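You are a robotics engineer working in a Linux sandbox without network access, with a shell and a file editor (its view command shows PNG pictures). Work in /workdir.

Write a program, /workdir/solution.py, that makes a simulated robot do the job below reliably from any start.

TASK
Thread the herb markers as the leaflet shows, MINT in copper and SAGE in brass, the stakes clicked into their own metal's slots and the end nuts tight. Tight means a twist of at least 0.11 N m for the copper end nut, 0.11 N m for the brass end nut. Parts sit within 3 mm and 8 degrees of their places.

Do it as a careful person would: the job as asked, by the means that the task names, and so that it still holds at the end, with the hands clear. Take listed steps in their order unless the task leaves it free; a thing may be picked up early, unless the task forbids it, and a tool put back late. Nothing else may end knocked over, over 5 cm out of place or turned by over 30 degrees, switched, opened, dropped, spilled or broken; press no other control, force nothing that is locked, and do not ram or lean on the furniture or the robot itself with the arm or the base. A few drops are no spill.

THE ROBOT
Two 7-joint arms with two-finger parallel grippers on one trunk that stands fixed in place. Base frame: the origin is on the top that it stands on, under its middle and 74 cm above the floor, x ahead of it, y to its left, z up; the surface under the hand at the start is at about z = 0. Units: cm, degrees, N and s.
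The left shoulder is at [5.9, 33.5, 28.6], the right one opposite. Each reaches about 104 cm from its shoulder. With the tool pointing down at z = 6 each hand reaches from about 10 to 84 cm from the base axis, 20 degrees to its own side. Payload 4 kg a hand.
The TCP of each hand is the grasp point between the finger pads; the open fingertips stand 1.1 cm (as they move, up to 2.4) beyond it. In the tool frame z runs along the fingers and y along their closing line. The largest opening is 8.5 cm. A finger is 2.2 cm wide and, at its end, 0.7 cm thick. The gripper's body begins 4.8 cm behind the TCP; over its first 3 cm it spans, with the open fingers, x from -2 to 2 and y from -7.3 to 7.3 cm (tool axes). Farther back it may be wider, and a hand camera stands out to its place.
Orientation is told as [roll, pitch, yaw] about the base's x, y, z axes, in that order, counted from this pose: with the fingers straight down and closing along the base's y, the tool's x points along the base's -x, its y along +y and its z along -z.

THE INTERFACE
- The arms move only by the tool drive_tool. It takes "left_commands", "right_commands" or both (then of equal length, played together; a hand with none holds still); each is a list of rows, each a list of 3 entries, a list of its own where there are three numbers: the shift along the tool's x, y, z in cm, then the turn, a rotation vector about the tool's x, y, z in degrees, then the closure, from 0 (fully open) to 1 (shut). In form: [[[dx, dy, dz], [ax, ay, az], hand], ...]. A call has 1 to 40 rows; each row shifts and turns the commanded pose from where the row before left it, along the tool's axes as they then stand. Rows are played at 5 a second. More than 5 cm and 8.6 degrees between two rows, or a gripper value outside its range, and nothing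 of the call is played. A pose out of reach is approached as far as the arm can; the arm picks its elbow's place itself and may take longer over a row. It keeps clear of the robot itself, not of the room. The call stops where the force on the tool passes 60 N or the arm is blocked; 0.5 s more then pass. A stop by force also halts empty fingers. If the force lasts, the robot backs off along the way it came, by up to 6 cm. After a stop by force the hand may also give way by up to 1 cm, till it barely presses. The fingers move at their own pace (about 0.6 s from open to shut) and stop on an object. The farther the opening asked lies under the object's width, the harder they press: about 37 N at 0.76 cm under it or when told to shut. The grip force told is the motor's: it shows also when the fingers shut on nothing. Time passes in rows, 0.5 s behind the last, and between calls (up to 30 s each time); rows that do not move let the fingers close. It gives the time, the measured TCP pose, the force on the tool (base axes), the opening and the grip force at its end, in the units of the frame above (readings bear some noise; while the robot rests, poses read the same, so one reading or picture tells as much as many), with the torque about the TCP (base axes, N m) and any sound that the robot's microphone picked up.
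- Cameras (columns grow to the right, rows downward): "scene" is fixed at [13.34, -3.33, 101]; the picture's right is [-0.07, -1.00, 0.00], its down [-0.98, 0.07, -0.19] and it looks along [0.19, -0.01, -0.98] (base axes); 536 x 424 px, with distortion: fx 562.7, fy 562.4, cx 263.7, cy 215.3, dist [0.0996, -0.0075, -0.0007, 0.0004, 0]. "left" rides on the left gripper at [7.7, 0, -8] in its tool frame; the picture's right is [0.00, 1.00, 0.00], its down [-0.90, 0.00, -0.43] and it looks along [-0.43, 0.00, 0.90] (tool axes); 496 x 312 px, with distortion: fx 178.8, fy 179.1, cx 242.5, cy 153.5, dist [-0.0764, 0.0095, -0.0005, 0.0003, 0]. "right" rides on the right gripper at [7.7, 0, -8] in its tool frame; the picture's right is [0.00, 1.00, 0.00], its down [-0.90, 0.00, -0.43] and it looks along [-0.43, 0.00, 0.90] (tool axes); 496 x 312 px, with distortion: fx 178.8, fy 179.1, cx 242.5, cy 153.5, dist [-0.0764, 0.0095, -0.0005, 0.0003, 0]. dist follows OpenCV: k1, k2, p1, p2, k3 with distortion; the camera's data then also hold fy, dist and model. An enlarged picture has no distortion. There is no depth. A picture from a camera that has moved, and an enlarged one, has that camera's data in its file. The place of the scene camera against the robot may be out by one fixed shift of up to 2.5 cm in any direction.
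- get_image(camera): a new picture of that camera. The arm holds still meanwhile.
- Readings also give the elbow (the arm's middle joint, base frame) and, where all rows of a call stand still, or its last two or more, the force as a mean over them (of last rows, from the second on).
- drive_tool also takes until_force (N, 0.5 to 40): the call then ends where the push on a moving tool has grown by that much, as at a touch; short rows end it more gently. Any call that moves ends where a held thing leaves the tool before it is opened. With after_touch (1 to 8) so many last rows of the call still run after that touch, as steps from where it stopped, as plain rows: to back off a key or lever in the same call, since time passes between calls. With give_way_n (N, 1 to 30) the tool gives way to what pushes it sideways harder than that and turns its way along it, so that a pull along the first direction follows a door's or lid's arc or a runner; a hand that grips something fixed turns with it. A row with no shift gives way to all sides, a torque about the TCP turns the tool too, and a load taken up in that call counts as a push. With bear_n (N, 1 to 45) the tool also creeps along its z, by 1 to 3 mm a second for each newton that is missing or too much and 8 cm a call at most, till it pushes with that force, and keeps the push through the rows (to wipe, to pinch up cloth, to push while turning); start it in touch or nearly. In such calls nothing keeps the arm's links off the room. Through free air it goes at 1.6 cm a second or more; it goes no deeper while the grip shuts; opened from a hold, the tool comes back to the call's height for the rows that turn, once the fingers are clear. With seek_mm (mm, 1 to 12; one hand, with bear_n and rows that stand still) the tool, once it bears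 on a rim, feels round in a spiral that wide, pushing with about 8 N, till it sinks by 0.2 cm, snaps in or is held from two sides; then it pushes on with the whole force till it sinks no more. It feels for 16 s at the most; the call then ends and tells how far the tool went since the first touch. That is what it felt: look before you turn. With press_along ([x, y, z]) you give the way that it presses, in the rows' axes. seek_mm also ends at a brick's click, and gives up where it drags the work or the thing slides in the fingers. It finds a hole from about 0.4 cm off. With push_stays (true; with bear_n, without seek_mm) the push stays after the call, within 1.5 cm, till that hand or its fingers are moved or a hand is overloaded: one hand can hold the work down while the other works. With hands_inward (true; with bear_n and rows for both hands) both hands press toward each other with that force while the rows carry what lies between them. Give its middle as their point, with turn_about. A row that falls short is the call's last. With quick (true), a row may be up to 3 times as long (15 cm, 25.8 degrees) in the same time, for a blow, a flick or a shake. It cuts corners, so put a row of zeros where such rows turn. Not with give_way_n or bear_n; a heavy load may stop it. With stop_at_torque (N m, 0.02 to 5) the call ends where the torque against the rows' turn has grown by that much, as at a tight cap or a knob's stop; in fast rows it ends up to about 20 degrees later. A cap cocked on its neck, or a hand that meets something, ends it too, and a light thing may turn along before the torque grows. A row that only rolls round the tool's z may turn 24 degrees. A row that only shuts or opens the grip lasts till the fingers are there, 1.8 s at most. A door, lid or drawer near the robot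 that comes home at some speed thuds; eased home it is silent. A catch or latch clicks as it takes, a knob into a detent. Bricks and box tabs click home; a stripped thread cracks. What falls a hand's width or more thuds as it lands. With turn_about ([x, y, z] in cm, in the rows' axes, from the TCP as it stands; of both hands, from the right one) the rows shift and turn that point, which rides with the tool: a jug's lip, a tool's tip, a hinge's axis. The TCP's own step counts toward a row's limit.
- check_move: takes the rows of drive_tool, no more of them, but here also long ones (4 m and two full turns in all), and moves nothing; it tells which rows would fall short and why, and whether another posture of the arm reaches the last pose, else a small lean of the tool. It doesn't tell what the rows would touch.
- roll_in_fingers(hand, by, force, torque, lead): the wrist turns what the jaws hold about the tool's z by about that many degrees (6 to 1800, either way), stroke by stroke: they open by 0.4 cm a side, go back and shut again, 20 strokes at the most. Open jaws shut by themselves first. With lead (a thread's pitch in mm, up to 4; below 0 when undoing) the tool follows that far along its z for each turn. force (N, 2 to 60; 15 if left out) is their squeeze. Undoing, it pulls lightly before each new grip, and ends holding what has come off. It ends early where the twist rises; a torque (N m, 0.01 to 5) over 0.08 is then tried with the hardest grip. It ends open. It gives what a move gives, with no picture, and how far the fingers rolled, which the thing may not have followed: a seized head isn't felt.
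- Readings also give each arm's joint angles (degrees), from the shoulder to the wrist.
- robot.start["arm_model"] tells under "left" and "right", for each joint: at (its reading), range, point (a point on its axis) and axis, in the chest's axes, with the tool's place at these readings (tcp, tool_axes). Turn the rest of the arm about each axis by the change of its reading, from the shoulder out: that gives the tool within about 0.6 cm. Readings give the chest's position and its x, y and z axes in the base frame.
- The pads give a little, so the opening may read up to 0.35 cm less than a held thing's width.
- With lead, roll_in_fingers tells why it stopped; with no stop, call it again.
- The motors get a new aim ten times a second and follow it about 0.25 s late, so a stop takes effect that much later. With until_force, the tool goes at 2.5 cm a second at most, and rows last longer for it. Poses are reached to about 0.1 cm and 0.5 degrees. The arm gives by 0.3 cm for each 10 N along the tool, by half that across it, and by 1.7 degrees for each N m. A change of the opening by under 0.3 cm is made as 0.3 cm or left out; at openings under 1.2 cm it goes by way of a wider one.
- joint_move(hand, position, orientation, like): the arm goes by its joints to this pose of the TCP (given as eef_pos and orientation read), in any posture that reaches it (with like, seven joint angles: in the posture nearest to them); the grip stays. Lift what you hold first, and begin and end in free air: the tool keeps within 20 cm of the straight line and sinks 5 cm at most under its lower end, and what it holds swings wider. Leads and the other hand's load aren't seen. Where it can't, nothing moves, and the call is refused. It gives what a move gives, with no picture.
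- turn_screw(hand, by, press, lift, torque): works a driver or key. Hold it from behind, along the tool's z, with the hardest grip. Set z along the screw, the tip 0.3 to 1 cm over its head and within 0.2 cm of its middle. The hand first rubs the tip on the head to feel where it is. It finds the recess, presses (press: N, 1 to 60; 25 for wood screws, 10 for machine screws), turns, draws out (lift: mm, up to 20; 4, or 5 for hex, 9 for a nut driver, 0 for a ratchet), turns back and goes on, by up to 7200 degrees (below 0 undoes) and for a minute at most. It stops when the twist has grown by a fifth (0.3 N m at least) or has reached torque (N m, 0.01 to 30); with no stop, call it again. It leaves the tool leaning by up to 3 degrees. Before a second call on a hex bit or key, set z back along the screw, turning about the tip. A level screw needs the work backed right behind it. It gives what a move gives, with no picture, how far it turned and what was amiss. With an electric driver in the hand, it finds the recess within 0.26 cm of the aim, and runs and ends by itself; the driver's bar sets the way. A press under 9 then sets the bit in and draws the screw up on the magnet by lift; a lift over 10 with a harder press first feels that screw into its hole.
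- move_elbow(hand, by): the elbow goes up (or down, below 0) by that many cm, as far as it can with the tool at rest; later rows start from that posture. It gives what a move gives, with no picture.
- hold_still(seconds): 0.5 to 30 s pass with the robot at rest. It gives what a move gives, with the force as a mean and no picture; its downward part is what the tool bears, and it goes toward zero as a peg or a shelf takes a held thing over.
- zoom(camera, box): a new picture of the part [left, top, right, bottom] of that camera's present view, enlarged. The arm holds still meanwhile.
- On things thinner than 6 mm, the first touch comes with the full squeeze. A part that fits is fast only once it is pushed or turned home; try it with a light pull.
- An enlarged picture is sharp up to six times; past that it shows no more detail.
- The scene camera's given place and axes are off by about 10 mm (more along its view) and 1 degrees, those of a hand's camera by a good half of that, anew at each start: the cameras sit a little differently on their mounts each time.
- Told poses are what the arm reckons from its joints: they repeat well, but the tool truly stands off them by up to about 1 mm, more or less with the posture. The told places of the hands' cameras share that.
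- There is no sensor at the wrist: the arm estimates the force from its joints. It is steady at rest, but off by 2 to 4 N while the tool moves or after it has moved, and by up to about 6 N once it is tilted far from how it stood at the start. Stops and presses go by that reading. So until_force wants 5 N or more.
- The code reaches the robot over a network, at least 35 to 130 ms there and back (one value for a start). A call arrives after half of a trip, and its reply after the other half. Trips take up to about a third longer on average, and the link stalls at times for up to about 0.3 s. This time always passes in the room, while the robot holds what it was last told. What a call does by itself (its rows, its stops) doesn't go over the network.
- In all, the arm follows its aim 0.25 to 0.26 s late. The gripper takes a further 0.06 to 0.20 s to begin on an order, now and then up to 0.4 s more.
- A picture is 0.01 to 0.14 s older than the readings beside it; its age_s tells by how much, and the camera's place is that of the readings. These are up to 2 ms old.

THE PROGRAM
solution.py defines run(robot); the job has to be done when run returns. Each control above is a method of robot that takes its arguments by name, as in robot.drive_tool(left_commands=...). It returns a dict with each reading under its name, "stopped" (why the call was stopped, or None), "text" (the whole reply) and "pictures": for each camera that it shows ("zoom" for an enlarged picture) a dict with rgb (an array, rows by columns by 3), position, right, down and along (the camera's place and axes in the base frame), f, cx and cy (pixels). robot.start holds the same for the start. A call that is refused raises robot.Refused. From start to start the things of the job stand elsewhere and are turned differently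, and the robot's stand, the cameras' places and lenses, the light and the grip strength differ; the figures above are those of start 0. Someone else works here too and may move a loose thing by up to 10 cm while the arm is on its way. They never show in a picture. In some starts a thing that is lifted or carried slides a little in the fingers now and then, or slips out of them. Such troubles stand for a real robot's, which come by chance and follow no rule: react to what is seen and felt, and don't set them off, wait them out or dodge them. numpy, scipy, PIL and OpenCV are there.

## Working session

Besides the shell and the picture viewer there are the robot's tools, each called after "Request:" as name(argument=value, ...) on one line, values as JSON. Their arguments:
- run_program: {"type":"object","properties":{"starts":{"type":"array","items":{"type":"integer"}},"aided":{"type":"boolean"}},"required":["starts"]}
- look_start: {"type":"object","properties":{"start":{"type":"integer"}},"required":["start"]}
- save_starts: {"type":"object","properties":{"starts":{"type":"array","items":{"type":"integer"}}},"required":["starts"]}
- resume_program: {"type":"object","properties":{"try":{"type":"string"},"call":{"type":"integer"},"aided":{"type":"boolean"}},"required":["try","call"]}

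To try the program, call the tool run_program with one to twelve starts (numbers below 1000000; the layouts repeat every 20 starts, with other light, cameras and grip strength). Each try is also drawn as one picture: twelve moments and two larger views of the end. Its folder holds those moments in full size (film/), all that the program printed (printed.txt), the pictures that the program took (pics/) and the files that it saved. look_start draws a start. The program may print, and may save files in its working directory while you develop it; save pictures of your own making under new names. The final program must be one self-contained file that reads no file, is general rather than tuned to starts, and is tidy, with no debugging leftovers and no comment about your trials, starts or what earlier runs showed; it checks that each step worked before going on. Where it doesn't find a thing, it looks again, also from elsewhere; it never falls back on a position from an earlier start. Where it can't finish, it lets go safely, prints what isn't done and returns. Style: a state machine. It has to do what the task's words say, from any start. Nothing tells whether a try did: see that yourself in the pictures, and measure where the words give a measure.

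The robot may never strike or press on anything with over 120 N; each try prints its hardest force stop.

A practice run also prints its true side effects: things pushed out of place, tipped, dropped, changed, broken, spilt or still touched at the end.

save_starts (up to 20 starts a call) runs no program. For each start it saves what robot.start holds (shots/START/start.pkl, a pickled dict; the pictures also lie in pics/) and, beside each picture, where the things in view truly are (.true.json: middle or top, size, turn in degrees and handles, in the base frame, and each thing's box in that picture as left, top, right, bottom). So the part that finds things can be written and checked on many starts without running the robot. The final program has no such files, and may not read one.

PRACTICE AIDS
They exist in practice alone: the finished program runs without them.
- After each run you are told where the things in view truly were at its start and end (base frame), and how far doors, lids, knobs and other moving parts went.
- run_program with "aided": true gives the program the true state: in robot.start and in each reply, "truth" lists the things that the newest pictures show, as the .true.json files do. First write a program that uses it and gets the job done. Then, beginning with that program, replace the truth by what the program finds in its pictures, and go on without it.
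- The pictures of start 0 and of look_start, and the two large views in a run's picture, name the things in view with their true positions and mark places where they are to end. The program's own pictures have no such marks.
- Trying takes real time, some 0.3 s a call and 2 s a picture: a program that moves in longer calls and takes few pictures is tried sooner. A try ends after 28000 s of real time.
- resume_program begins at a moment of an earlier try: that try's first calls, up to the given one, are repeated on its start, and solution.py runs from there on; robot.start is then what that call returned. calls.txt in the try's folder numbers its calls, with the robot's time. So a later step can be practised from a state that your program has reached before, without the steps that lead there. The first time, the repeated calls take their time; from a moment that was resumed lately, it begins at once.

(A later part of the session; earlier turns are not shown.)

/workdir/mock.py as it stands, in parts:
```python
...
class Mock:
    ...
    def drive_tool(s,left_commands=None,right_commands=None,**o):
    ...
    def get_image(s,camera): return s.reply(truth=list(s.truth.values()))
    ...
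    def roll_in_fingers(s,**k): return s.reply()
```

View /workdir/v/m.png

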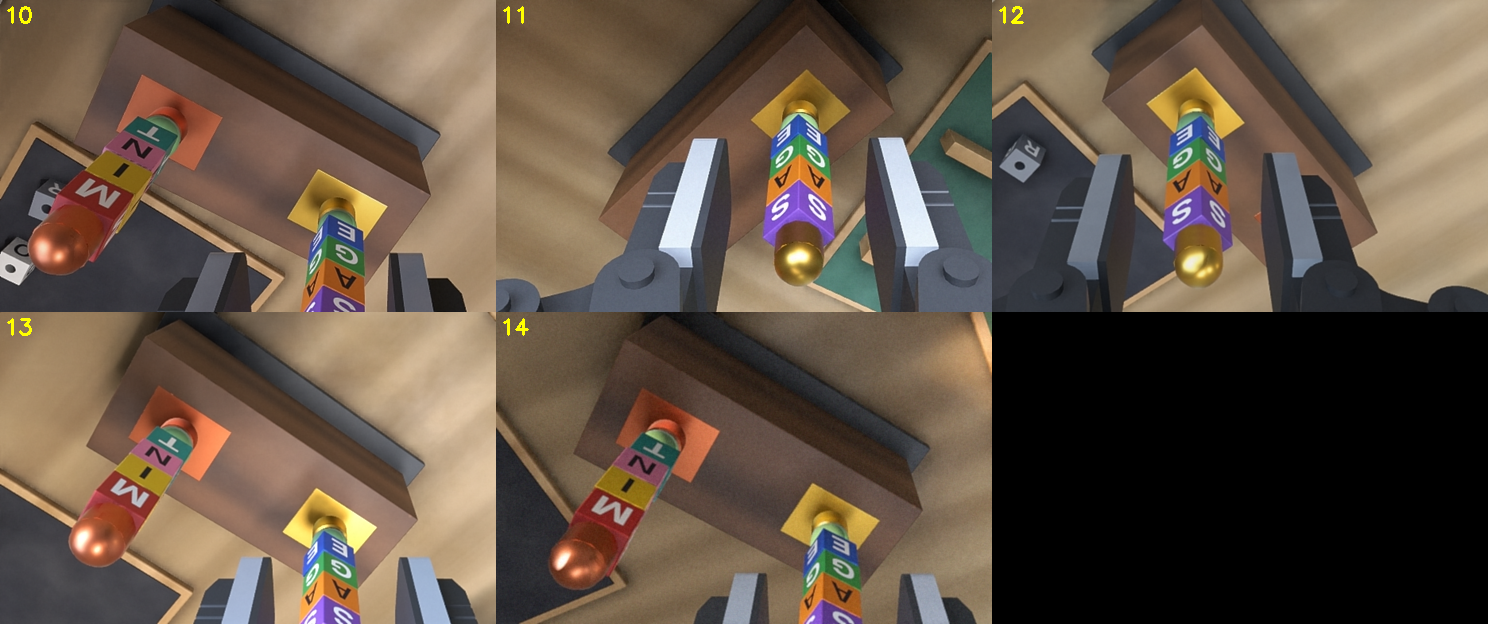

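Request:
run_program(starts=[15,16,17,18,19])

```text
start 15: the program ran to its end; ended at 1239 s after 536 calls; force stops 0; side effects: none; picture: runs/031_start15/film.png
truly, at the start (base frame, cm): threading jig middle [34.2, -8.0, 3.7], turned 39.0 degrees; round glass bead middle [36.5, -35.8, 1.4], turned -95.0 degrees; teal letter bead middle [27.8, 14.3, 1.7], turned -161.0 degrees; pink letter bead middle [28.1, 28.8, 1.7], turned 5.0 degrees; yellow letter bead middle [24.1, 8.7, 1.7], turned -53.0 degrees; red letter bead middle [28.9, 4.8, 0.9], turned 155.0 degrees; round glass bead middle [26.9, -36.0, 1.4], turned -153.0 degrees; blue letter bead middle [28.3, 22.1, 1.7], turned -151.0 degrees; green letter bead middle [34.9, 24.5, 1.7], turned 152.0 degrees; orange letter bead middle [32.8, 12.6, 1.7], turned -66.0 degrees; purple letter bead middle [20.7, 20.9, 0.9], turned 78.0 degrees; copper marker stake middle [32.5, -24.1, 2.8], turned -91.0 degrees; copper end nut middle [45.4, -28.5, 0.9], turned -40.0 degrees; brass marker stake middle [32.4, -29.6, 2.8], turned -91.0 degrees; brass end nut middle [42.9, -37.2, 1.7], turned 116.0 degrees; leaflet middle [57.7, -3.4, 13.3], turned -90.0 degrees
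truly, at the end (base frame, cm): threading jig middle [34.2, -8.0, 3.7], turned 39.0 degrees; round glass bead middle [30.7, -10.9, 9.2], turned -74.0 degrees; teal letter bead middle [30.8, -10.8, 10.7], turned -139.0 degrees; pink letter bead middle [30.8, -10.9, 12.5], turned -50.0 degrees; yellow letter bead middle [30.8, -10.9, 14.3], turned -50.0 degrees; red letter bead middle [30.8, -10.9, 16.1], turned 41.0 degrees; round glass bead middle [37.8, -5.3, 9.2], turned 169.0 degrees; blue letter bead middle [37.7, -5.2, 10.7], turned -140.0 degrees; green letter bead middle [37.8, -5.2, 12.5], turned 129.0 degrees; orange letter bead middle [37.8, -5.2, 14.3], turned -51.0 degrees; purple letter bead middle [37.8, -5.2, 16.1], turned -51.0 degrees; copper marker stake middle [30.7, -10.8, 9.5], turned 38.0 degrees; copper end nut middle [30.7, -10.8, 17.9], turned 176.0 degrees; brass marker stake middle [37.8, -5.2, 9.5], turned -141.0 degrees; brass end nut middle [37.8, -5.2, 17.9], turned -59.0 degrees; purple cloth middle [46.7, 43.4, 1.6], its own corners [[43.3, 54.6, 0.1], [37.9, 41.1, 1.3], [44.1, 27.6, 2.2], [57.8, 45.7, 0.1]], 37% lying open

start 16: the program ran to its end; ended at 1592 s after 683 calls; force stops 0; side effects: none; picture: runs/031_start16/film.png
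truly, at the start (base frame, cm): threading jig middle [23.7, 2.9, 3.7], turned 172.0 degrees; teal letter bead middle [11.7, 16.2, 0.9], turned 129.0 degrees; pink letter bead middle [24.8, 14.4, 0.9], turned -44.0 degrees; yellow letter bead middle [13.1, 20.1, 1.7], turned -21.0 degrees; red letter bead middle [16.7, 21.3, 1.7], turned -59.0 degrees; round glass bead middle [31.0, -21.5, 1.4], turned 74.0 degrees; blue letter bead middle [13.3, 30.7, 1.7], turned 38.0 degrees; green letter bead middle [13.4, 34.5, 1.7], turned -34.0 degrees; orange letter bead middle [22.1, 37.5, 1.7], turned -111.0 degrees; purple letter bead middle [11.4, 26.1, 0.9], turned -120.0 degrees; copper marker stake middle [22.7, -12.9, 2.8], turned -88.0 degrees; copper end nut middle [32.8, -26.7, 1.7], turned 31.0 degrees; brass marker stake middle [22.9, -18.4, 2.8], turned -88.0 degrees; brass end nut middle [9.7, -5.8, 0.8], turned -164.0 degrees; leaflet middle [47.3, 2.2, 13.3], turned -90.0 degrees; white letter bead middle [27.4, 25.9, 1.7], turned -87.0 degrees
truly, at the end (base frame, cm): threading jig middle [23.8, 2.8, 3.7], turned 172.0 degrees; round glass bead middle [28.2, 2.2, 9.2], turned 13.0 degrees; teal letter bead middle [28.3, 2.2, 10.7], turned 175.0 degrees; pink letter bead middle [28.3, 2.2, 12.5], turned -6.0 degrees; yellow letter bead middle [28.3, 2.2, 14.3], turned -7.0 degrees; red letter bead middle [28.3, 2.2, 16.1], turned -8.0 degrees; round glass bead middle [19.4, 3.5, 9.2], turned 53.0 degrees; blue letter bead middle [19.3, 3.4, 10.7], turned 83.0 degrees; green letter bead middle [19.4, 3.4, 12.5], turned -7.0 degrees; orange letter bead middle [19.4, 3.4, 14.3], turned 83.0 degrees; purple letter bead middle [19.4, 3.4, 16.1], turned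 173.0 degrees; copper marker stake middle [28.3, 2.2, 9.5], turned -7.0 degrees; copper end nut middle [28.3, 2.2, 17.9], turned -99.0 degrees; brass marker stake middle [19.3, 3.5, 9.5], turned -8.0 degrees; brass end nut middle [19.3, 3.5, 17.9], turned 131.0 degrees; teal t-shirt middle [28.0, -43.7, 3.2], its own corners (two of the hem, then the upper outer ends) [[28.5, -51.6, 0.1], [27.6, -44.4, 0.1], [37.8, -38.7, 0.1], [20.3, -49.2, 0.1]], the middle of its top edge [30.2, -35.3, 0.5], 20% lying open

start 17: the program ran to its end; ended at 1290 s after 530 calls; force stops 0; side effects: none; picture: runs/031_start17/film.png
truly, at the start (base frame, cm): threading jig middle [38.5, -3.4, 3.7], turned 64.0 degrees; round glass bead middle [27.2, -34.6, 1.4], turned -30.0 degrees; teal letter bead middle [47.2, 17.3, 0.9], turned 4.0 degrees; pink letter bead middle [36.8, 13.5, 1.7], turned -147.0 degrees; yellow letter bead middle [31.2, 32.9, 1.7], turned -114.0 degrees; red letter bead middle [45.8, 11.1, 0.9], turned 64.0 degrees; round glass bead middle [44.0, -33.8, 1.4], turned 122.0 degrees; blue letter bead middle [33.1, 21.6, 1.7], turned -172.0 degrees; green letter bead middle [39.6, 32.3, 1.7], turned 153.0 degrees; orange letter bead middle [25.4, 16.7, 0.9], turned -67.0 degrees; purple letter bead middle [25.7, 33.7, 0.9], turned 163.0 degrees; copper marker stake middle [38.0, -18.5, 2.8], turned -90.0 degrees; copper end nut middle [49.6, -36.4, 0.9], turned -168.0 degrees; brass marker stake middle [38.0, -24.0, 2.8], turned -90.0 degrees; brass end nut middle [42.4, -27.7, 1.7], turned -35.0 degrees; leaflet middle [62.7, -7.5, 13.3], turned -90.0 degrees
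truly, at the end (base frame, cm): threading jig middle [38.5, -3.5, 3.7], turned 64.0 degrees; round glass bead middle [40.6, 0.6, 9.2], turned -47.0 degrees; teal letter bead middle [36.5, -7.5, 10.7], turned -26.0 degrees; pink letter bead middle [36.6, -7.5, 12.5], turned -115.0 degrees; yellow letter bead middle [36.6, -7.5, 14.3], turned -115.0 degrees; red letter bead middle [36.6, -7.4, 16.1], turned 64.0 degrees; round glass bead middle [36.6, -7.5, 9.2], turned 119.0 degrees; blue letter bead middle [40.6, 0.5, 10.7], turned -115.0 degrees; green letter bead middle [40.5, 0.5, 12.5], turned 154.0 degrees; orange letter bead middle [40.6, 0.5, 14.3], turned 64.0 degrees; purple letter bead middle [40.6, 0.5, 16.1], turned -117.0 degrees; copper marker stake middle [36.6, -7.5, 9.5], turned 64.0 degrees; copper end nut middle [36.6, -7.5, 17.9], turned 74.0 degrees; brass marker stake middle [40.5, 0.6, 9.5], turned 64.0 degrees; brass end nut middle [40.5, 0.6, 17.9], turned -93.0 degrees; teal t-shirt middle [43.0, -48.7, 3.2], its own corners (two of the hem, then the upper outer ends) [[43.4, -56.6, 0.1], [42.6, -49.4, 0.1], [52.8, -43.8, 0.1], [35.3, -54.2, 0.1]], the middle of its top edge [45.2, -40.3, 0.5], 20% lying open

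start 18: the program ran to its end; ended at 1253 s after 522 calls; force stops 0; side effects: none; picture: runs/031_start18/film.png
truly, at the start (base frame, cm): threading jig middle [27.0, 5.0, 3.7], turned 168.0 degrees; round glass bead middle [21.3, -12.6, 0.9], turned 89.0 degrees; teal letter bead middle [32.3, 18.8, 1.7], turned 90.0 degrees; pink letter bead middle [31.7, 31.7, 1.7], turned -119.0 degrees; yellow letter bead middle [42.1, 25.8, 0.9], turned 19.0 degrees; red letter bead middle [24.4, 21.6, 1.7], turned 31.0 degrees; round glass bead middle [22.7, -27.4, 1.4], turned 91.0 degrees; blue letter bead middle [27.3, 38.8, 1.7], turned -57.0 degrees; green letter bead middle [40.6, 22.0, 1.7], turned 86.0 degrees; orange letter bead middle [24.6, 16.2, 0.9], turned 167.0 degrees; purple letter bead middle [40.8, 31.5, 1.7], turned 85.0 degrees; copper marker stake middle [33.8, -13.8, 2.8], turned -97.0 degrees; copper end nut middle [32.1, -27.7, 1.7], turned -143.0 degrees; brass marker stake middle [33.1, -19.3, 2.8], turned -97.0 degrees; brass end nut middle [38.3, -24.5, 1.7], turned 3.0 degrees; leaflet middle [57.8, 2.9, 13.3], turned -92.0 degrees
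truly, at the end (base frame, cm): threading jig middle [27.1, 5.0, 3.7], turned 168.0 degrees; round glass bead middle [31.5, 4.1, 9.2], turned 100.0 degrees; teal letter bead middle [31.5, 4.1, 10.7], turned 78.0 degrees; pink letter bead middle [31.5, 4.1, 12.5], turned 169.0 degrees; yellow letter bead middle [31.5, 4.1, 14.3], turned -12.0 degrees; red letter bead middle [31.5, 4.1, 16.1], turned 77.0 degrees; round glass bead middle [22.7, 5.9, 9.2], turned 33.0 degrees; blue letter bead middle [22.7, 6.0, 10.7], turned 170.0 degrees; green letter bead middle [22.7, 6.0, 12.5], turned 79.0 degrees; orange letter bead middle [22.7, 5.9, 14.3], turned 168.0 degrees; purple letter bead middle [22.7, 5.9, 16.1], turned -13.0 degrees; copper marker stake middle [31.5, 4.1, 9.5], turned -12.0 degrees; copper end nut middle [31.5, 4.1, 17.9], turned -94.0 degrees; brass marker stake middle [22.7, 5.9, 9.5], turned -12.0 degrees; brass end nut middle [22.7, 5.9, 17.9], turned -70.0 degrees; teal t-shirt middle [38.0, -43.7, 3.2], its own corners (two of the hem, then the upper outer ends) [[38.5, -51.6, 0.1], [37.6, -44.4, 0.1], [47.8, -38.7, 0.1], [30.3, -49.2, 0.1]], the middle of its top edge [40.2, -35.3, 0.5], 20% lying open
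SURVEY: the jig is not to be seen
SURVEY: the jig is not to be seen
PICK_PART: the A bead is not where it was

start 19: the program ran to its end; ended at 1372 s after 586 calls; force stops 0; side effects: none; picture: runs/031_start19/film.png
truly, at the start (base frame, cm): threading jig middle [28.4, -12.0, 3.7], turned 6.0 degrees; round glass bead middle [26.8, -43.8, 1.4], turned 140.0 degrees; teal letter bead middle [37.2, 7.5, 0.9], turned -62.0 degrees; pink letter bead middle [22.9, 4.7, 1.7], turned -157.0 degrees; yellow letter bead middle [19.0, 1.1, 0.9], turned 65.0 degrees; red letter bead middle [25.5, 18.8, 1.7], turned -16.0 degrees; round glass bead middle [16.0, -31.8, 0.6], turned -115.0 degrees; blue letter bead middle [35.3, 1.4, 1.3], turned 48.0 degrees; green letter bead middle [27.7, 13.3, 1.7], turned -164.0 degrees; orange letter bead middle [38.2, 13.0, 0.9], turned 152.0 degrees; purple letter bead middle [26.5, 25.8, 0.9], turned 89.0 degrees; copper marker stake middle [28.0, -28.5, 2.8], turned -90.0 degrees; copper end nut middle [38.4, -45.9, 0.9], turned -107.0 degrees; brass marker stake middle [28.0, -34.0, 2.8], turned -90.0 degrees; brass end nut middle [17.0, -43.7, 1.7], turned -6.0 degrees; leaflet middle [52.3, -2.4, 13.3], turned -94.0 degrees
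truly, at the end (base frame, cm): threading jig middle [28.1, -12.1, 3.7], turned 3.0 degrees; round glass bead middle [23.6, -12.4, 9.2], turned 91.0 degrees; teal letter bead middle [23.7, -12.3, 10.7], turned -134.0 degrees; pink letter bead middle [23.6, -12.3, 12.5], turned 121.0 degrees; yellow letter bead middle [23.7, -12.3, 14.3], turned 16.0 degrees; red letter bead middle [23.6, -12.3, 16.1], turned -74.0 degrees; round glass bead middle [32.5, -11.8, 9.2], turned -167.0 degrees; blue letter bead middle [32.5, -11.8, 10.7], turned 5.0 degrees; green letter bead middle [32.5, -11.8, 12.5], turned -178.0 degrees; orange letter bead middle [32.5, -11.8, 14.3], turned 2.0 degrees; purple letter bead middle [32.6, -11.8, 16.1], turned 0.0 degrees; copper marker stake middle [23.6, -12.3, 9.5], turned 3.0 degrees; copper end nut middle [23.6, -12.3, 17.9], turned 165.0 degrees; brass marker stake middle [32.6, -11.8, 9.5], turned 3.0 degrees; brass end nut middle [32.6, -11.8, 17.9], turned 87.0 degrees; purple cloth middle [41.8, 38.3, 1.6], its own corners [[38.3, 49.5, 0.1], [32.9, 36.0, 1.4], [39.1, 22.6, 2.2], [52.8, 40.7, 0.1]], 37% lying open
PICK_PART: the fingers did not close on it
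```

```bash
cd /workdir; cat > plainpics.py <<'E'
# helper for plain runs: zoom pictures by call number
import sys,glob,re,json,cv2,numpy as np
def calls(run): return [(int(l.split()[0]),float(l.split()[1]),l.split()[3]) for l in open(f'/workdir/runs/{run}/calls.txt') if re.match(r'\d+ [\d.]+ s \w+',l)]
def zooms(run):
    fs=sorted(glob.glob(f'/workdir/runs/{run}/pics/*_zoom.png'),key=lambda f:int(f.split('/')[-1].split('_')[0]))
    ns=[n for n,t,c in calls(run) if c=='zoom']
    return dict(zip(ns[-len(fs):],fs))
def sheet(items,cols,scale):
    ims=[]
    for tag,f in items:
        im=cv2.resize(cv2.imread(f),None,fx=scale,fy=scale,interpolation=cv2.INTER_AREA); cv2.putText(im,str(tag),(4,18),0,.6,(0,255,255),2); ims.append(im)
    while len(ims)%cols: ims.append(ims[0]*0)
    cv2.imwrite('/workdir/v/m.png',np.vstack([np.hstack(ims[i:i+cols]) for i in range(0,len(ims),cols)]))
if __name__=='__main__':
    Z=zooms(sys.argv[1]); sheet([(n,Z[int(n)]) for n in sys.argv[4:]],int(sys.argv[2]),float(sys.argv[3]))
E
python3 - <<'E'
from plainpics import *
r='031_start19'; C=calls(r); Z=zooms(r); print(len(Z),sum(c[2]=='zoom' for c in C))
print(' '.join(f"{n}:{t:.0f}{c[0]}" for n,t,c in C[440:]))
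E
```

```text
168 168
441:833z 442:833z 443:834d 444:835d 445:837d 446:838d 447:839d 448:841d 449:842d 450:842z 451:842z 452:847j 453:847z 454:849d 455:849z 456:851d 457:852j 458:852z 459:854d 460:855d 461:856d 462:856z 463:858d 464:861j 465:862j 466:862z 467:862z 468:863d 469:864d 470:866d 471:868d 472:869d 473:870d 474:871d 475:871z 476:871z 477:877j 478:880j 479:880z 480:882d 481:882z 482:889d 483:890j 484:890z 485:891d 486:893d 487:894d 488:894z 489:896d 490:900j 491:905j 492:910j 493:910z 494:910z 495:911d 496:911d 497:913d 498:921d 499:922d 500:924d 501:925d 502:925z 503:925z 504:926d 505:929j 506:931j 507:931z 508:933d 509:934d 510:978r 511:980d 512:1013r 513:1014d 514:1057r 515:1058d 516:1101r 517:1102d 518:1113r 519:1114d 520:1115d 521:1116d 522:1116z 523:1117z 524:1122j 525:1125j 526:1126z 527:1127d 528:1128z 529:1136d 530:1139j 531:1139z 532:1140d 533:1142d 534:1143d 535:1143z 536:1144d 537:1147j 538:1147z 539:1148d 540:1150d 541:1151d 542:1152d 543:1157j 544:1157z 545:1158d 546:1159z 547:1163d 548:1165j 549:1165z 550:1166d 551:1168d 552:1169d 553:1169z 554:1170d 555:1173j 556:1176j 557:1176z 558:1176z 559:1177d 560:1178d 561:1180d 562:1188d 563:1189d 564:1190d 565:1192d 566:1192z 567:1192z 568:1193d 569:1196j 570:1196z 571:1199d 572:1200d 573:1244r 574:1245d 575:1279r 576:1280d 577:1323r 578:1324d 579:1364r 580:1365d 581:1366d 582:1368d 583:1368z 584:1368z 585:1372j
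```

```bash
cd /workdir && python3 plainpics.py 031_start19 3 0.8 475 493 494 502 507 522 523 557 583
```

```text
(no output)
```

View /workdir/v/m.png

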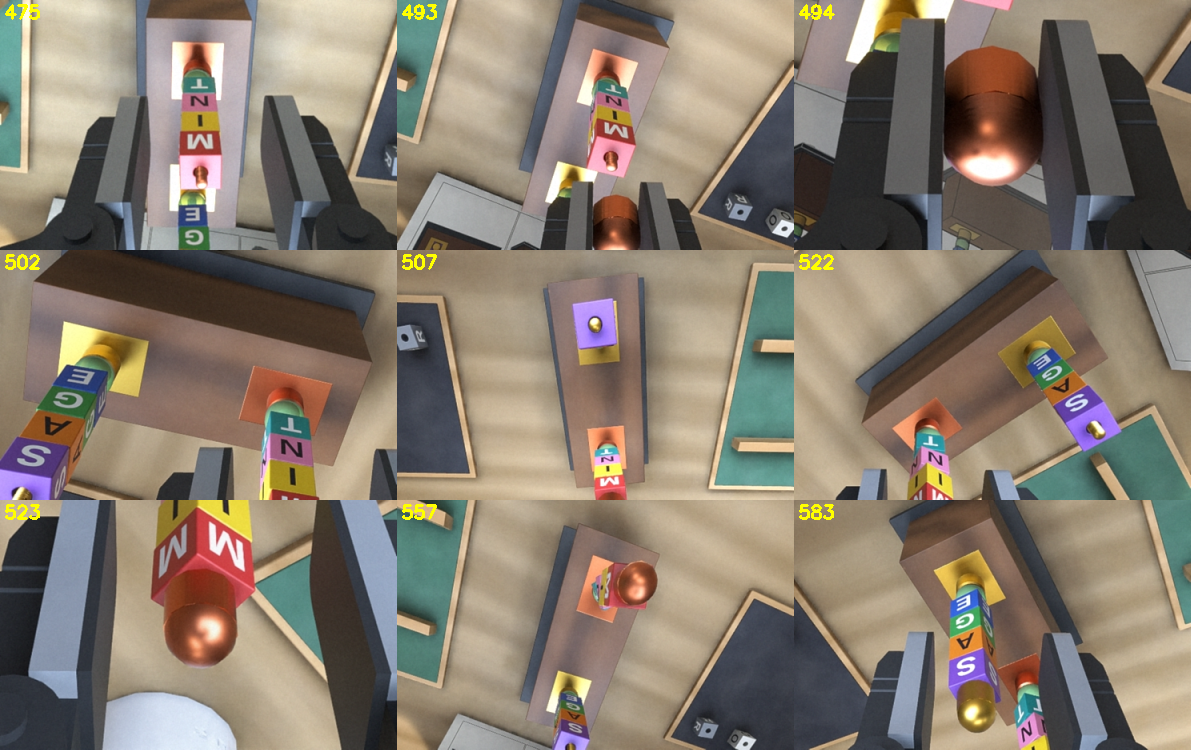

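```bash
cd /workdir && cat > solution.py <<'E'
import numpy as np
def run(robot):
    s=dict(robot.start)
    hand=min(('left','right'),key=lambda h:s[h+'_eef_pos'][2]); height=s[hand+'_eef_pos'][2]
    cl=1-3.4/8.5
    def show(tag,r):
        print(tag,r[hand+'_eef_pos'],r[hand+'_orientation'],'gap',r[hand+'_finger_gap'],'F',r[hand+'_wrist_force'],r.get('fingers rolled'),r['stopped'])
        t=robot.get_image(camera=hand).get('truth') or []
        t+=robot.get_image(camera='scene').get('truth') or []
        print('   ',{x['name'][:10]:(x.get('centre'),x.get('yaw',x.get('turn'))) for x in t if x['name'].split()[0] in('threading','teal','pink','yellow','red','copper') and 'centre' in x})
    t=robot.get_image(camera='scene').get('truth'); print(t[0])
    show('start',s)
    for i in range(6):
        r=robot.roll_in_fingers(hand=hand,by=480,force=15,torque=0.17,lead=0.8)
        show('roll',r)
        dz=r[hand+'_eef_pos'][2]-height
        r=robot.drive_tool(**{hand+'_commands':[[[0,0,dz],[0,0,0],cl]]})
        if i==4: break
    show('end',r)
E
```

```text
(no output)
```

Request:
resume_program(try="runs/031_start19", call=509, aided=true)

```text
start 19: the program ran to its end; ended at 1114 s after 25 calls; force stops 0; side effects: none; picture: runs/032_start19/film.png
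truly, at the start (base frame, cm): threading jig middle [28.4, -12.0, 3.7], turned 6.0 degrees; round glass bead middle [26.8, -43.8, 1.4], turned 140.0 degrees; teal letter bead middle [37.2, 7.5, 0.9], turned -62.0 degrees; pink letter bead middle [22.9, 4.7, 1.7], turned -157.0 degrees; yellow letter bead middle [19.0, 1.1, 0.9], turned 65.0 degrees; red letter bead middle [25.5, 18.8, 1.7], turned -16.0 degrees; round glass bead middle [16.0, -31.8, 0.6], turned -115.0 degrees; blue letter bead middle [35.3, 1.4, 1.3], turned 48.0 degrees; green letter bead middle [27.7, 13.3, 1.7], turned -164.0 degrees; orange letter bead middle [38.2, 13.0, 0.9], turned 152.0 degrees; purple letter bead middle [26.5, 25.8, 0.9], turned 89.0 degrees; copper marker stake middle [28.0, -28.5, 2.8], turned -90.0 degrees; copper end nut middle [38.4, -45.9, 0.9], turned -107.0 degrees; brass marker stake middle [28.0, -34.0, 2.8], turned -90.0 degrees; brass end nut middle [17.0, -43.7, 1.7], turned -6.0 degrees; leaflet middle [52.3, -2.4, 13.3], turned -94.0 degrees
truly, at the end (base frame, cm): threading jig middle [28.1, -12.1, 3.7], turned 3.0 degrees; round glass bead middle [23.6, -12.3, 9.2], turned 111.0 degrees; teal letter bead middle [23.5, -12.3, 10.7], turned -108.0 degrees; pink letter bead middle [23.6, -12.3, 12.5], turned 158.0 degrees; yellow letter bead middle [23.6, -12.3, 14.3], turned 63.0 degrees; red letter bead middle [23.5, -12.3, 16.1], turned -27.0 degrees; round glass bead middle [32.6, -11.8, 9.2], turned -167.0 degrees; blue letter bead middle [32.6, -11.8, 10.7], turned 6.0 degrees; green letter bead middle [32.6, -11.8, 12.5], turned -177.0 degrees; orange letter bead middle [32.6, -11.8, 14.3], turned 1.0 degrees; purple letter bead middle [32.6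, -11.8, 16.1], turned 3.0 degrees; copper marker stake middle [23.6, -12.3, 9.5], turned 3.0 degrees; copper end nut middle [23.6, -12.3, 17.9], turned 164.0 degrees; brass marker stake middle [32.6, -11.9, 9.5], turned 3.0 degrees; brass end nut middle [17.0, -43.7, 1.7], turned -6.0 degrees; grey letter bead middle [32.4, 5.7, 1.7], turned -80.0 degrees
6.1], 9.0), 'copper mar': ([23.9, -12.6, 9.5], 7.0), 'copper end': ([23.9, -12.6, 18.3], -93.0)}
roll [23.62, -12.25, 19.41] [-0.1, -0.6, -120.1] gap 2.56 F [1.6, 0.7, 1.4] 480.0 None
    {'threading ': ([28.1, -12.1, 3.7], 3.0), 'teal lette': ([23.5, -12.3, 10.7], -107.0), 'pink lette': ([23.6, -12.3, 12.5], 159.0), 'yellow let': ([23.6, -12.3, 14.3], 65.0), 'red letter': ([23.5, -12.3, 16.1], -25.0), 'copper mar': ([23.6, -12.3, 9.5], 3.0), 'copper end': ([23.6, -12.3, 18.2], 172.0)}
roll [23.6, -12.19, 19.76] [0.6, -0.3, 119.8] gap 2.48 F [1.5, 1.6, 1.0] 480.0 None
    {'threading ': ([28.1, -12.1, 3.7], 3.0), 'teal lette': ([23.5, -12.3, 10.7], -107.0), 'pink lette': ([23.6, -12.3, 12.5], 159.0), 'yellow let': ([23.6, -12.3, 14.3], 65.0), 'red letter': ([23.5, -12.3, 16.1], -25.0), 'copper mar': ([23.6, -12.3, 9.5], 3.0), 'copper end': ([23.6, -12.3, 18.1], 52.0)}
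roll [23.59, -12.25, 19.8] [0.3, -1.1, 179.4] gap 2.48 F [1.3, 0.5, 1.6] 480.0 None
    {'threading ': ([28.1, -12.1, 3.7], 3.0), 'teal lette': ([23.5, -12.3, 10.7], -107.0), 'pink lette': ([23.6, -12.3, 12.5], 159.0), 'yellow let': ([23.6, -12.3, 14.3], 65.0), 'red letter': ([23.5, -12.3, 16.1], -25.0), 'copper mar': ([23.6, -12.3, 9.5], 3.0), 'copper end': ([23.6, -12.3, 18.0], -68.0)}
roll [23.68, -12.25, 19.85] [-0.9, -1.2, -120.4] gap 2.48 F [2.4, 1.3, 0.5] 480.0 None
    {'threading ': ([28.1, -12.1, 3.7], 3.0), 'teal lette': ([23.5, -12.3, 10.7], -108.0), 'pink lette': ([23.6, -12.3, 12.5], 158.0), 'yellow let': ([23.6, -12.3, 14.3], 64.0), 'red letter': ([23.5, -12.3, 16.1], -27.0), 'copper mar': ([23.6, -12.3, 9.5], 3.0), 'copper end': ([23.6, -12.3, 17.9], 173.0)}
roll [23.66, -12.27, 19.97] [-0.5, -1.2, -128.2] gap 2.48 F [1.8, -0.2, -1.0] 2.0 the twist at the wrist rose to the torque asked for
    {'threading ': ([28.1, -12.1, 3.7], 3.0), 'teal lette': ([23.5, -12.3, 10.7], -108.0), 'pink lette': ([23.6, -12.3, 12.5], 158.0), 'yellow let': ([23.6, -12.3, 14.3], 63.0), 'red letter': ([23.5, -12.3, 16.1], -27.0), 'copper mar': ([23.6, -12.3, 9.5], 3.0), 'copper end': ([23.6, -12.3, 17.9], 164.0)}
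end [23.66, -12.27, 19.97] [-0.5, -1.2, -128.2] gap 3.4 F [1.9, -0.2, -1.0] None None
    {'threading ': ([28.1, -12.1, 3.7], 3.0), 'teal lette': ([23.5, -12.3, 10.7], -108.0), 'pink lette': ([23.6, -12.3, 12.5], 158.0), 'yellow let': ([23.6, -12.3, 14.3], 63.0), 'red letter': ([23.5, -12.3, 16.1], -27.0), 'copper mar': ([23.6, -12.3, 9.5], 3.0), 'copper end': ([23.6, -12.3, 17.9], 164.0)}
```

```bash
cd /workdir && cp solution.py probe_roll.py && cp /tmp/sol_A.py solution.py && md5sum solution.py && head -5 runs/032_start19/printed.txt | cut -c1-700; ls runs/032_start19/pics | head -40
```

```text
4acee687bab9df704a09d91de1e8effd  solution.py
{'name': 'threading jig', 'centre': [28.4, -12.1, 3.7], 'size': [17.6, 9.0, 7.4], 'yaw': 7.0, 'tilt': 0, 'foot_top_z': [0.0, 7.4]}
start [23.93, -12.5, 19.96] [0.1, -0.2, -180.0] gap 3.4 F [0.0, 2.5, 2.0] None None
    {'threading ': ([28.4, -12.1, 3.7], 7.0), 'teal lette': ([23.9, -12.6, 10.7], -82.0), 'pink lette': ([23.9, -12.6, 12.5], -172.0), 'yellow let': ([24.0, -12.5, 14.3], 99.0), 'red letter': ([23.9, -12.5, 16.1], 9.0), 'copper mar': ([23.9, -12.6, 9.5], 7.0), 'copper end': ([23.9, -12.6, 18.3], -93.0)}
roll [23.62, -12.25, 19.41] [-0.1, -0.6, -120.1] gap 2.56 F [1.6, 0.7, 1.4] 480.0 None
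    {'threading ': ([28.1, -12.1, 3.7], 3.0), 'teal lette': ([23.5, -12.3, 10.7], -107.0), 'pink lette': ([23.6, -12.3, 12.5], 159.0), 'yellow let': ([23.6, -12.3, 14.3], 65.0), 'red letter': ([23.5, -12.3, 16.1], -25.0), 'copper mar': ([23.6, -12.3, 9.5], 3.0), 'copper end': ([23.6, -12.3, 18.2], 172.0)}
552_scene.json
552_scene.png
553_right.json
553_right.png
554_scene.json
554_scene.png
556_right.json
556_right.png
557_scene.json
557_scene.png
560_right.json
560_right.png
561_scene.json
561_scene.png
564_right.json
564_right.png
565_scene.json
565_scene.png
568_right.json
568_right.png
569_scene.json
569_scene.png
572_right.json
572_right.png
573_scene.json
573_scene.png
575_right.json
575_right.png
576_scene.json
576_scene.png
```

```bash
cd /workdir && for r in runs/022_start* runs/028_start8[0-3]; do echo $r; grep -A16 "== TIGHTEN" $r/trace.txt | grep "roll_in\|== TIGHTEN" | head -5 | cut -c1-210; done | head -70
```

```text
runs/022_start0
== TIGHTEN after #405 t=724 : copper end nut on the copper stake
  #411 t=775 roll_in_fingers right {'by': 480, 'force': 15, 'torque': 0.17, 'lead': 0.8} -> [34.28 -6.24 19.88] z[-0.01 -0.01 -1.  ] yaw -120 gap 2.52 F[-0.4  1.2  1.6] fingers rolled: 480.0 | strokes: 5
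  #413 t=810 roll_in_fingers right {'by': 480, 'force': 15, 'torque': 0.17, 'lead': 0.8} -> [34.32 -6.26 19.95] z[-0.01 -0.01 -1.  ] yaw 120 gap 2.48 F[1.2 0.6 0. ] fingers rolled: 480.0 | strokes: 4
  #415 t=853 roll_in_fingers right {'by': 480, 'force': 15, 'torque': 0.17, 'lead': 0.8} -> [34.27 -6.23 19.85] z[-0.01 -0.01 -1.  ] yaw 179 gap 2.52 F[-0.6  0.8  0.8] fingers rolled: 480.0 | strokes: 4
  #417 t=895 roll_in_fingers right {'by': 480, 'force': 15, 'torque': 0.17, 'lead': 0.8} -> [34.28 -6.24 19.9 ] z[-0.01 -0.01 -1.  ] yaw 159 gap 2.48 F[-0.1  1.1 -0.5] fingers rolled: 429.0 | strokes: 5 | stopp
runs/022_start21
== TIGHTEN after #504 t=915 : copper end nut on the copper stake
  #510 t=965 roll_in_fingers right {'by': 480, 'force': 15, 'torque': 0.17, 'lead': 0.8} -> [ 26.94 -10.76  19.81] z[-0. -0. -1.] yaw -120 gap 2.55 F[-0.7 -0.4  0.5] fingers rolled: 480.0 | strokes: 5
  #512 t=1000 roll_in_fingers right {'by': 480, 'force': 15, 'torque': 0.17, 'lead': 0.8} -> [ 27.01 -10.71  19.98] z[-0.   -0.01 -1.  ] yaw 120 gap 2.55 F[-0.6 -1.1 -0.6] fingers rolled: 480.0 | strokes: 4
  #514 t=1044 roll_in_fingers right {'by': 480, 'force': 15, 'torque': 0.17, 'lead': 0.8} -> [ 26.94 -10.68  19.87] z[-0.   -0.01 -1.  ] yaw 180 gap 2.55 F[-1.1 -0.3  0. ] fingers rolled: 480.0 | strokes: 4
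  #516 t=1087 roll_in_fingers right {'by': 480, 'force': 15, 'torque': 0.17, 'lead': 0.8} -> [ 27.01 -10.71  19.83] z[-0.01 -0.01 -1.  ] yaw 149 gap 2.59 F[-1.4  0.2 -0.7] fingers rolled: 439.0 | strokes: 5 | s
runs/022_start22
== TIGHTEN after #522 t=938 : copper end nut on the copper stake
  #528 t=989 roll_in_fingers right {'by': 480, 'force': 15, 'torque': 0.17, 'lead': 0.8} -> [26.84 -2.46 19.82] z[ 0.  0. -1.] yaw -121 gap 2.64 F[ 0.2  3.1 -0.3] head pan, tilt: [-1.1, 66.9] | fingers rolled: 
  #530 t=1024 roll_in_fingers right {'by': 480, 'force': 15, 'torque': 0.17, 'lead': 0.8} -> [26.8  -2.47 19.98] z[ 0.01  0.01 -1.  ] yaw 119 gap 2.52 F[0.7 2.  1.1] head pan, tilt: [-1.1, 66.9] | fingers rolle
  #532 t=1067 roll_in_fingers right {'by': 480, 'force': 15, 'torque': 0.17, 'lead': 0.8} -> [26.77 -2.47 19.88] z[ 0.01  0.01 -1.  ] yaw 179 gap 2.52 F[0.  0.3 1.4] head pan, tilt: [-1.1, 66.9] | fingers rolle
  #534 t=1110 roll_in_fingers right {'by': 480, 'force': 15, 'torque': 0.17, 'lead': 0.8} -> [26.73 -2.45 20.02] z[ 0.01  0.02 -1.  ] yaw 142 gap 2.52 F[0.3 2.7 1.2] head pan, tilt: [-1.1, 66.9] | fingers rolle
runs/022_start24
== TIGHTEN after #474 t=822 : copper end nut on the copper stake
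  #480 t=872 roll_in_fingers right {'by': 480, 'force': 15, 'torque': 0.17, 'lead': 0.8} -> [ 34.11 -11.92  19.79] z[ 0.  0. -1.] yaw -150 gap 2.56 F[ 2.1  0.9 -0.6] fingers rolled: 480.0 | strokes: 4
  #482 t=908 roll_in_fingers right {'by': 480, 'force': 15, 'torque': 0.17, 'lead': 0.8} -> [ 34.07 -11.94  19.87] z[ 0.01 -0.01 -1.  ] yaw 90 gap 2.56 F[ 1.1  0.6 -0.9] fingers rolled: 480.0 | strokes: 4
  #484 t=952 roll_in_fingers right {'by': 480, 'force': 15, 'torque': 0.17, 'lead': 0.8} -> [ 34.04 -11.88  19.89] z[ 0.01 -0.   -1.  ] yaw 150 gap 2.52 F[ 1.4 -0.2  0.2] fingers rolled: 480.0 | strokes: 4
  #486 t=994 roll_in_fingers right {'by': 480, 'force': 15, 'torque': 0.17, 'lead': 0.8} -> [ 34.08 -11.88  19.81] z[ 0. -0. -1.] yaw 135 gap 2.52 F[ 2.3 -0.4  0.5] fingers rolled: 426.0 | strokes: 5 | stopped:
runs/022_start25
== TIGHTEN after #603 t=1066 : copper end nut on the copper stake
  #609 t=1117 roll_in_fingers right {'by': 480, 'force': 15, 'torque': 0.17, 'lead': 0.8} -> [22.39  1.67 19.89] z[ 0.01  0.   -1.  ] yaw -120 gap 2.6 F[-1.9 -0.9  0.1] fingers rolled: 480.0 | strokes: 5
  #611 t=1153 roll_in_fingers right {'by': 480, 'force': 15, 'torque': 0.17, 'lead': 0.8} -> [22.37  1.71 19.9 ] z[ 0.  0. -1.] yaw 120 gap 2.55 F[-0.5  0.   0.5] fingers rolled: 480.0 | strokes: 4
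  #613 t=1197 roll_in_fingers right {'by': 480, 'force': 15, 'torque': 0.17, 'lead': 0.8} -> [22.34  1.69 19.95] z[ 0.01 -0.01 -1.  ] yaw 180 gap 2.52 F[-1.8  0.6  0.3] fingers rolled: 480.0 | strokes: 4
  #615 t=1248 roll_in_fingers right {'by': 480, 'force': 15, 'torque': 0.17, 'lead': 0.8} -> [22.35  1.63 19.93] z[ 0.01 -0.01 -1.  ] yaw -114 gap 2.52 F[-1.  -0.4  0.4] fingers rolled: 461.0 | strokes: 6 | sto
runs/022_start26
== TIGHTEN after #481 t=832 : copper end nut on the copper stake
  #488 t=885 roll_in_fingers right {'by': 480, 'force': 15, 'torque': 0.17, 'lead': 0.8} -> [35.71 -2.97 19.91] z[-0.   -0.01 -1.  ] yaw -120 gap 2.59 F[-0.9 -0.3  1.9] fingers rolled: 480.0 | strokes: 5
  #490 t=922 roll_in_fingers right {'by': 480, 'force': 15, 'torque': 0.17, 'lead': 0.8} -> [35.74 -2.89 19.88] z[-0.   -0.01 -1.  ] yaw 120 gap 2.59 F[-1.4 -0.5  0.5] fingers rolled: 480.0 | strokes: 4
  #492 t=968 roll_in_fingers right {'by': 480, 'force': 15, 'torque': 0.17, 'lead': 0.8} -> [35.77 -2.88 19.81] z[ 0.   -0.02 -1.  ] yaw -179 gap 2.59 F[-0.7 -0.9  1.7] fingers rolled: 480.0 | strokes: 5
  #494 t=1020 roll_in_fingers right {'by': 480, 'force': 15, 'torque': 0.17, 'lead': 0.8} -> [35.75 -2.89 20.02] z[-0.01 -0.01 -1.  ] yaw 129 gap 2.59 F[-0.3  0.1  1.7] fingers rolled: 454.0 | strokes: 6 | stop
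runs/022_start43
== TIGHTEN after #496 t=873 : copper end nut on the copper stake
  #502 t=924 roll_in_fingers right {'by': 480, 'force': 15, 'torque': 0.17, 'lead': 0.8} -> [27.57 -3.35 19.9 ] z[-0. -0. -1.] yaw -120 gap 2.57 F[ 0.7 -0.4 -0.7] fingers rolled: 480.0 | strokes: 5
  #504 t=960 roll_in_fingers right {'by': 480, 'force': 15, 'torque': 0.17, 'lead': 0.8} -> [27.6  -3.35 19.96] z[-0.01 -0.01 -1.  ] yaw 120 gap 2.57 F[ 0.7  0.3 -0.3] fingers rolled: 480.0 | strokes: 4
  #506 t=1004 roll_in_fingers right {'by': 480, 'force': 15, 'torque': 0.17, 'lead': 0.8} -> [27.54 -3.26 19.81] z[-0.01 -0.01 -1.  ] yaw 180 gap 2.57 F[ 0.6 -0.6  1.3] fingers rolled: 480.0 | strokes: 4
  #508 t=1048 roll_in_fingers right {'by': 480, 'force': 15, 'torque': 0.17, 'lead': 0.8} -> [27.57 -3.3  20.  ] z[-0.01 -0.02 -1.  ] yaw 117 gap 2.6 F[0.6 0.3 1.8] fingers rolled: 444.0 | strokes: 5 | stopped:
runs/022_start47
== TIGHTEN after #502 t=886 : copper end nut on the copper stake
  #509 t=931 roll_in_fingers right {'by': 480, 'force': 15, 'torque': 0.17, 'lead': 0.8} -> [43.43  2.38 19.99] z[ 0.01  0.   -1.  ] yaw 30 gap 2.52 F[0.7 0.2 0.7] fingers rolled: 480.0 | strokes: 4
  #511 t=975 roll_in_fingers right {'by': 480, 'force': 15, 'torque': 0.17, 'lead': 0.8} -> [43.4   2.36 19.88] z[ 0.01 -0.   -1.  ] yaw 90 gap 2.52 F[ 0.9 -0.3  0.7] fingers rolled: 480.0 | strokes: 4
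  #513 t=1019 roll_in_fingers right {'by': 480, 'force': 15, 'torque': 0.17, 'lead': 0.8} -> [43.37  2.37 19.86] z[ 0.01  0.   -1.  ] yaw 150 gap 2.52 F[ 0.9 -0.4  1. ] fingers rolled: 480.0 | strokes: 4
  #515 t=1062 roll_in_fingers right {'by': 480, 'force': 15, 'torque': 0.17, 'lead': 0.8} -> [43.35  2.39 19.95] z[ 0.01  0.01 -1.  ] yaw 130 gap 2.52 F[-0.6 -0.5  1.7] fingers rolled: 433.0 | strokes: 5 | stop
runs/022_start49
== TIGHTEN after #464 t=786 : copper end nut on the copper stake
  #470 t=836 roll_in_fingers right {'by': 480, 'force': 15, 'torque': 0.17, 'lead': 0.8} -> [24.59 -0.73 19.92] z[-0.   -0.01 -1.  ] yaw -120 gap 2.6 F[ 1.3  0.3 -1.3] fingers rolled: 480.0 | strokes: 5
  #472 t=871 roll_in_fingers right {'by': 480, 'force': 15, 'torque': 0.17, 'lead': 0.8} -> [24.62 -0.64 19.95] z[-0.   -0.01 -1.  ] yaw 119 gap 2.53 F[ 1.7  0.7 -0.4] fingers rolled: 480.0 | strokes: 4
  #474 t=915 roll_in_fingers right {'by': 480, 'force': 15, 'torque': 0.17, 'lead': 0.8} -> [24.63 -0.63 19.87] z[ 0.   -0.02 -1.  ] yaw 179 gap 2.53 F[ 0.5  0.3 -0.5] fingers rolled: 480.0 | strokes: 4
  #476 t=957 roll_in_fingers right {'by': 480, 'force': 15, 'torque': 0.17, 'lead': 0.8} -> [24.68 -0.66 19.93] z[-0.   -0.02 -1.  ] yaw 147 gap 2.53 F[ 0.3 -1.2 -1.1] fingers rolled: 436.0 | strokes: 5 | stopp
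runs/028_start80
runs/028_start81
== TIGHTEN after #685 t=1364 : copper end nut on the copper stake
  #691 t=1415 roll_in_fingers right {'by': 480, 'force': 15, 'torque': 0.17, 'lead': 0.8} -> [ 28.42 -10.56  19.87] z[ 0. -0. -1.] yaw -120 gap 2.59 F[-0.3 -0.7 -1.4] fingers rolled: 480.0 | strokes: 5
  #693 t=1451 roll_in_fingers right {'by': 480, 'force': 15, 'torque': 0.17, 'lead': 0.8} -> [ 28.38 -10.56  19.99] z[ 0.02 -0.01 -1.  ] yaw 119 gap 2.59 F[-0.8 -1.5 -0.9] fingers rolled: 480.0 | strokes: 4
  #695 t=1495 roll_in_fingers right {'by': 480, 'force': 15, 'torque': 0.17, 'lead': 0.8} -> [ 28.4  -10.56  19.81] z[ 0.02 -0.01 -1.  ] yaw 180 gap 2.56 F[ 0.3 -1.4 -1. ] fingers rolled: 480.0 | strokes: 4
  #697 t=1536 roll_in_fingers right {'by': 480, 'force': 15, 'torque': 0.17, 'lead': 0.8} -> [ 28.4  -10.58  19.9 ] z[ 0.02 -0.01 -1.  ] yaw 173 gap 2.65 F[-1.  -0.7 -0.8] fingers rolled: 413.0 | strokes: 5 | s
runs/028_start82
runs/028_start83
== TIGHTEN after #782 t=1431 : copper end nut on the copper stake
  #788 t=1482 roll_in_fingers right {'by': 480, 'force': 15, 'torque': 0.17, 'lead': 0.8} -> [28.73 -3.61 19.84] z[-0.    0.01 -1.  ] yaw -120 gap 2.56 F[-0.6  0.8  1.4] fingers rolled: 480.0 | strokes: 5
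  #790 t=1517 roll_in_fingers right {'by': 480, 'force': 15, 'torque': 0.17, 'lead': 0.8} -> [28.71 -3.56 19.88] z[ 0.    0.01 -1.  ] yaw 120 gap 2.52 F[-1.1  1.5  1.3] fingers rolled: 480.0 | strokes: 4
  #792 t=1561 roll_in_fingers right {'by': 480, 'force': 15, 'torque': 0.17, 'lead': 0.8} -> [28.73 -3.6  19.89] z[ 0.    0.01 -1.  ] yaw 180 gap 2.48 F[-0.4  0.2  2. ] fingers rolled: 480.0 | strokes: 4
  #794 t=1603 roll_in_fingers right {'by': 480, 'force': 15, 'torque': 0.17, 'lead': 0.8} -> [28.71 -3.62 19.96] z[ 0.01  0.02 -1.  ] yaw 138 gap 2.48 F[-0.5  0.8  0.8] fingers rolled: 446.0 | strokes: 5 | stop
```

```bash
cd /workdir && cat > solution.py <<'E'
import numpy as np
def run(robot):
    s=dict(robot.start); hand='right'
    def show(tag,r):
        t=robot.get_image(camera='scene').get('truth') or []
        print(tag,r['time_s'],r[hand+'_eef_pos'],r[hand+'_orientation'],'gap',r[hand+'_finger_gap'],'F',r[hand+'_wrist_force'],'J',r[hand+'_joint angles'],r.get('fingers rolled'),r.get('strokes'),r['stopped'],
          [(x['name'][:3],x['centre'],x['yaw']) for x in t if x['name'] in('threading jig','red letter bead','copper end nut')])
    show('start',s)
    for i in range(6):
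        r=robot.roll_in_fingers(hand=hand,by=100,force=15,torque=0.17,lead=0.8)
        show('roll',r)
    print(r['text'][:900])
E
```

```text
(no output)
```

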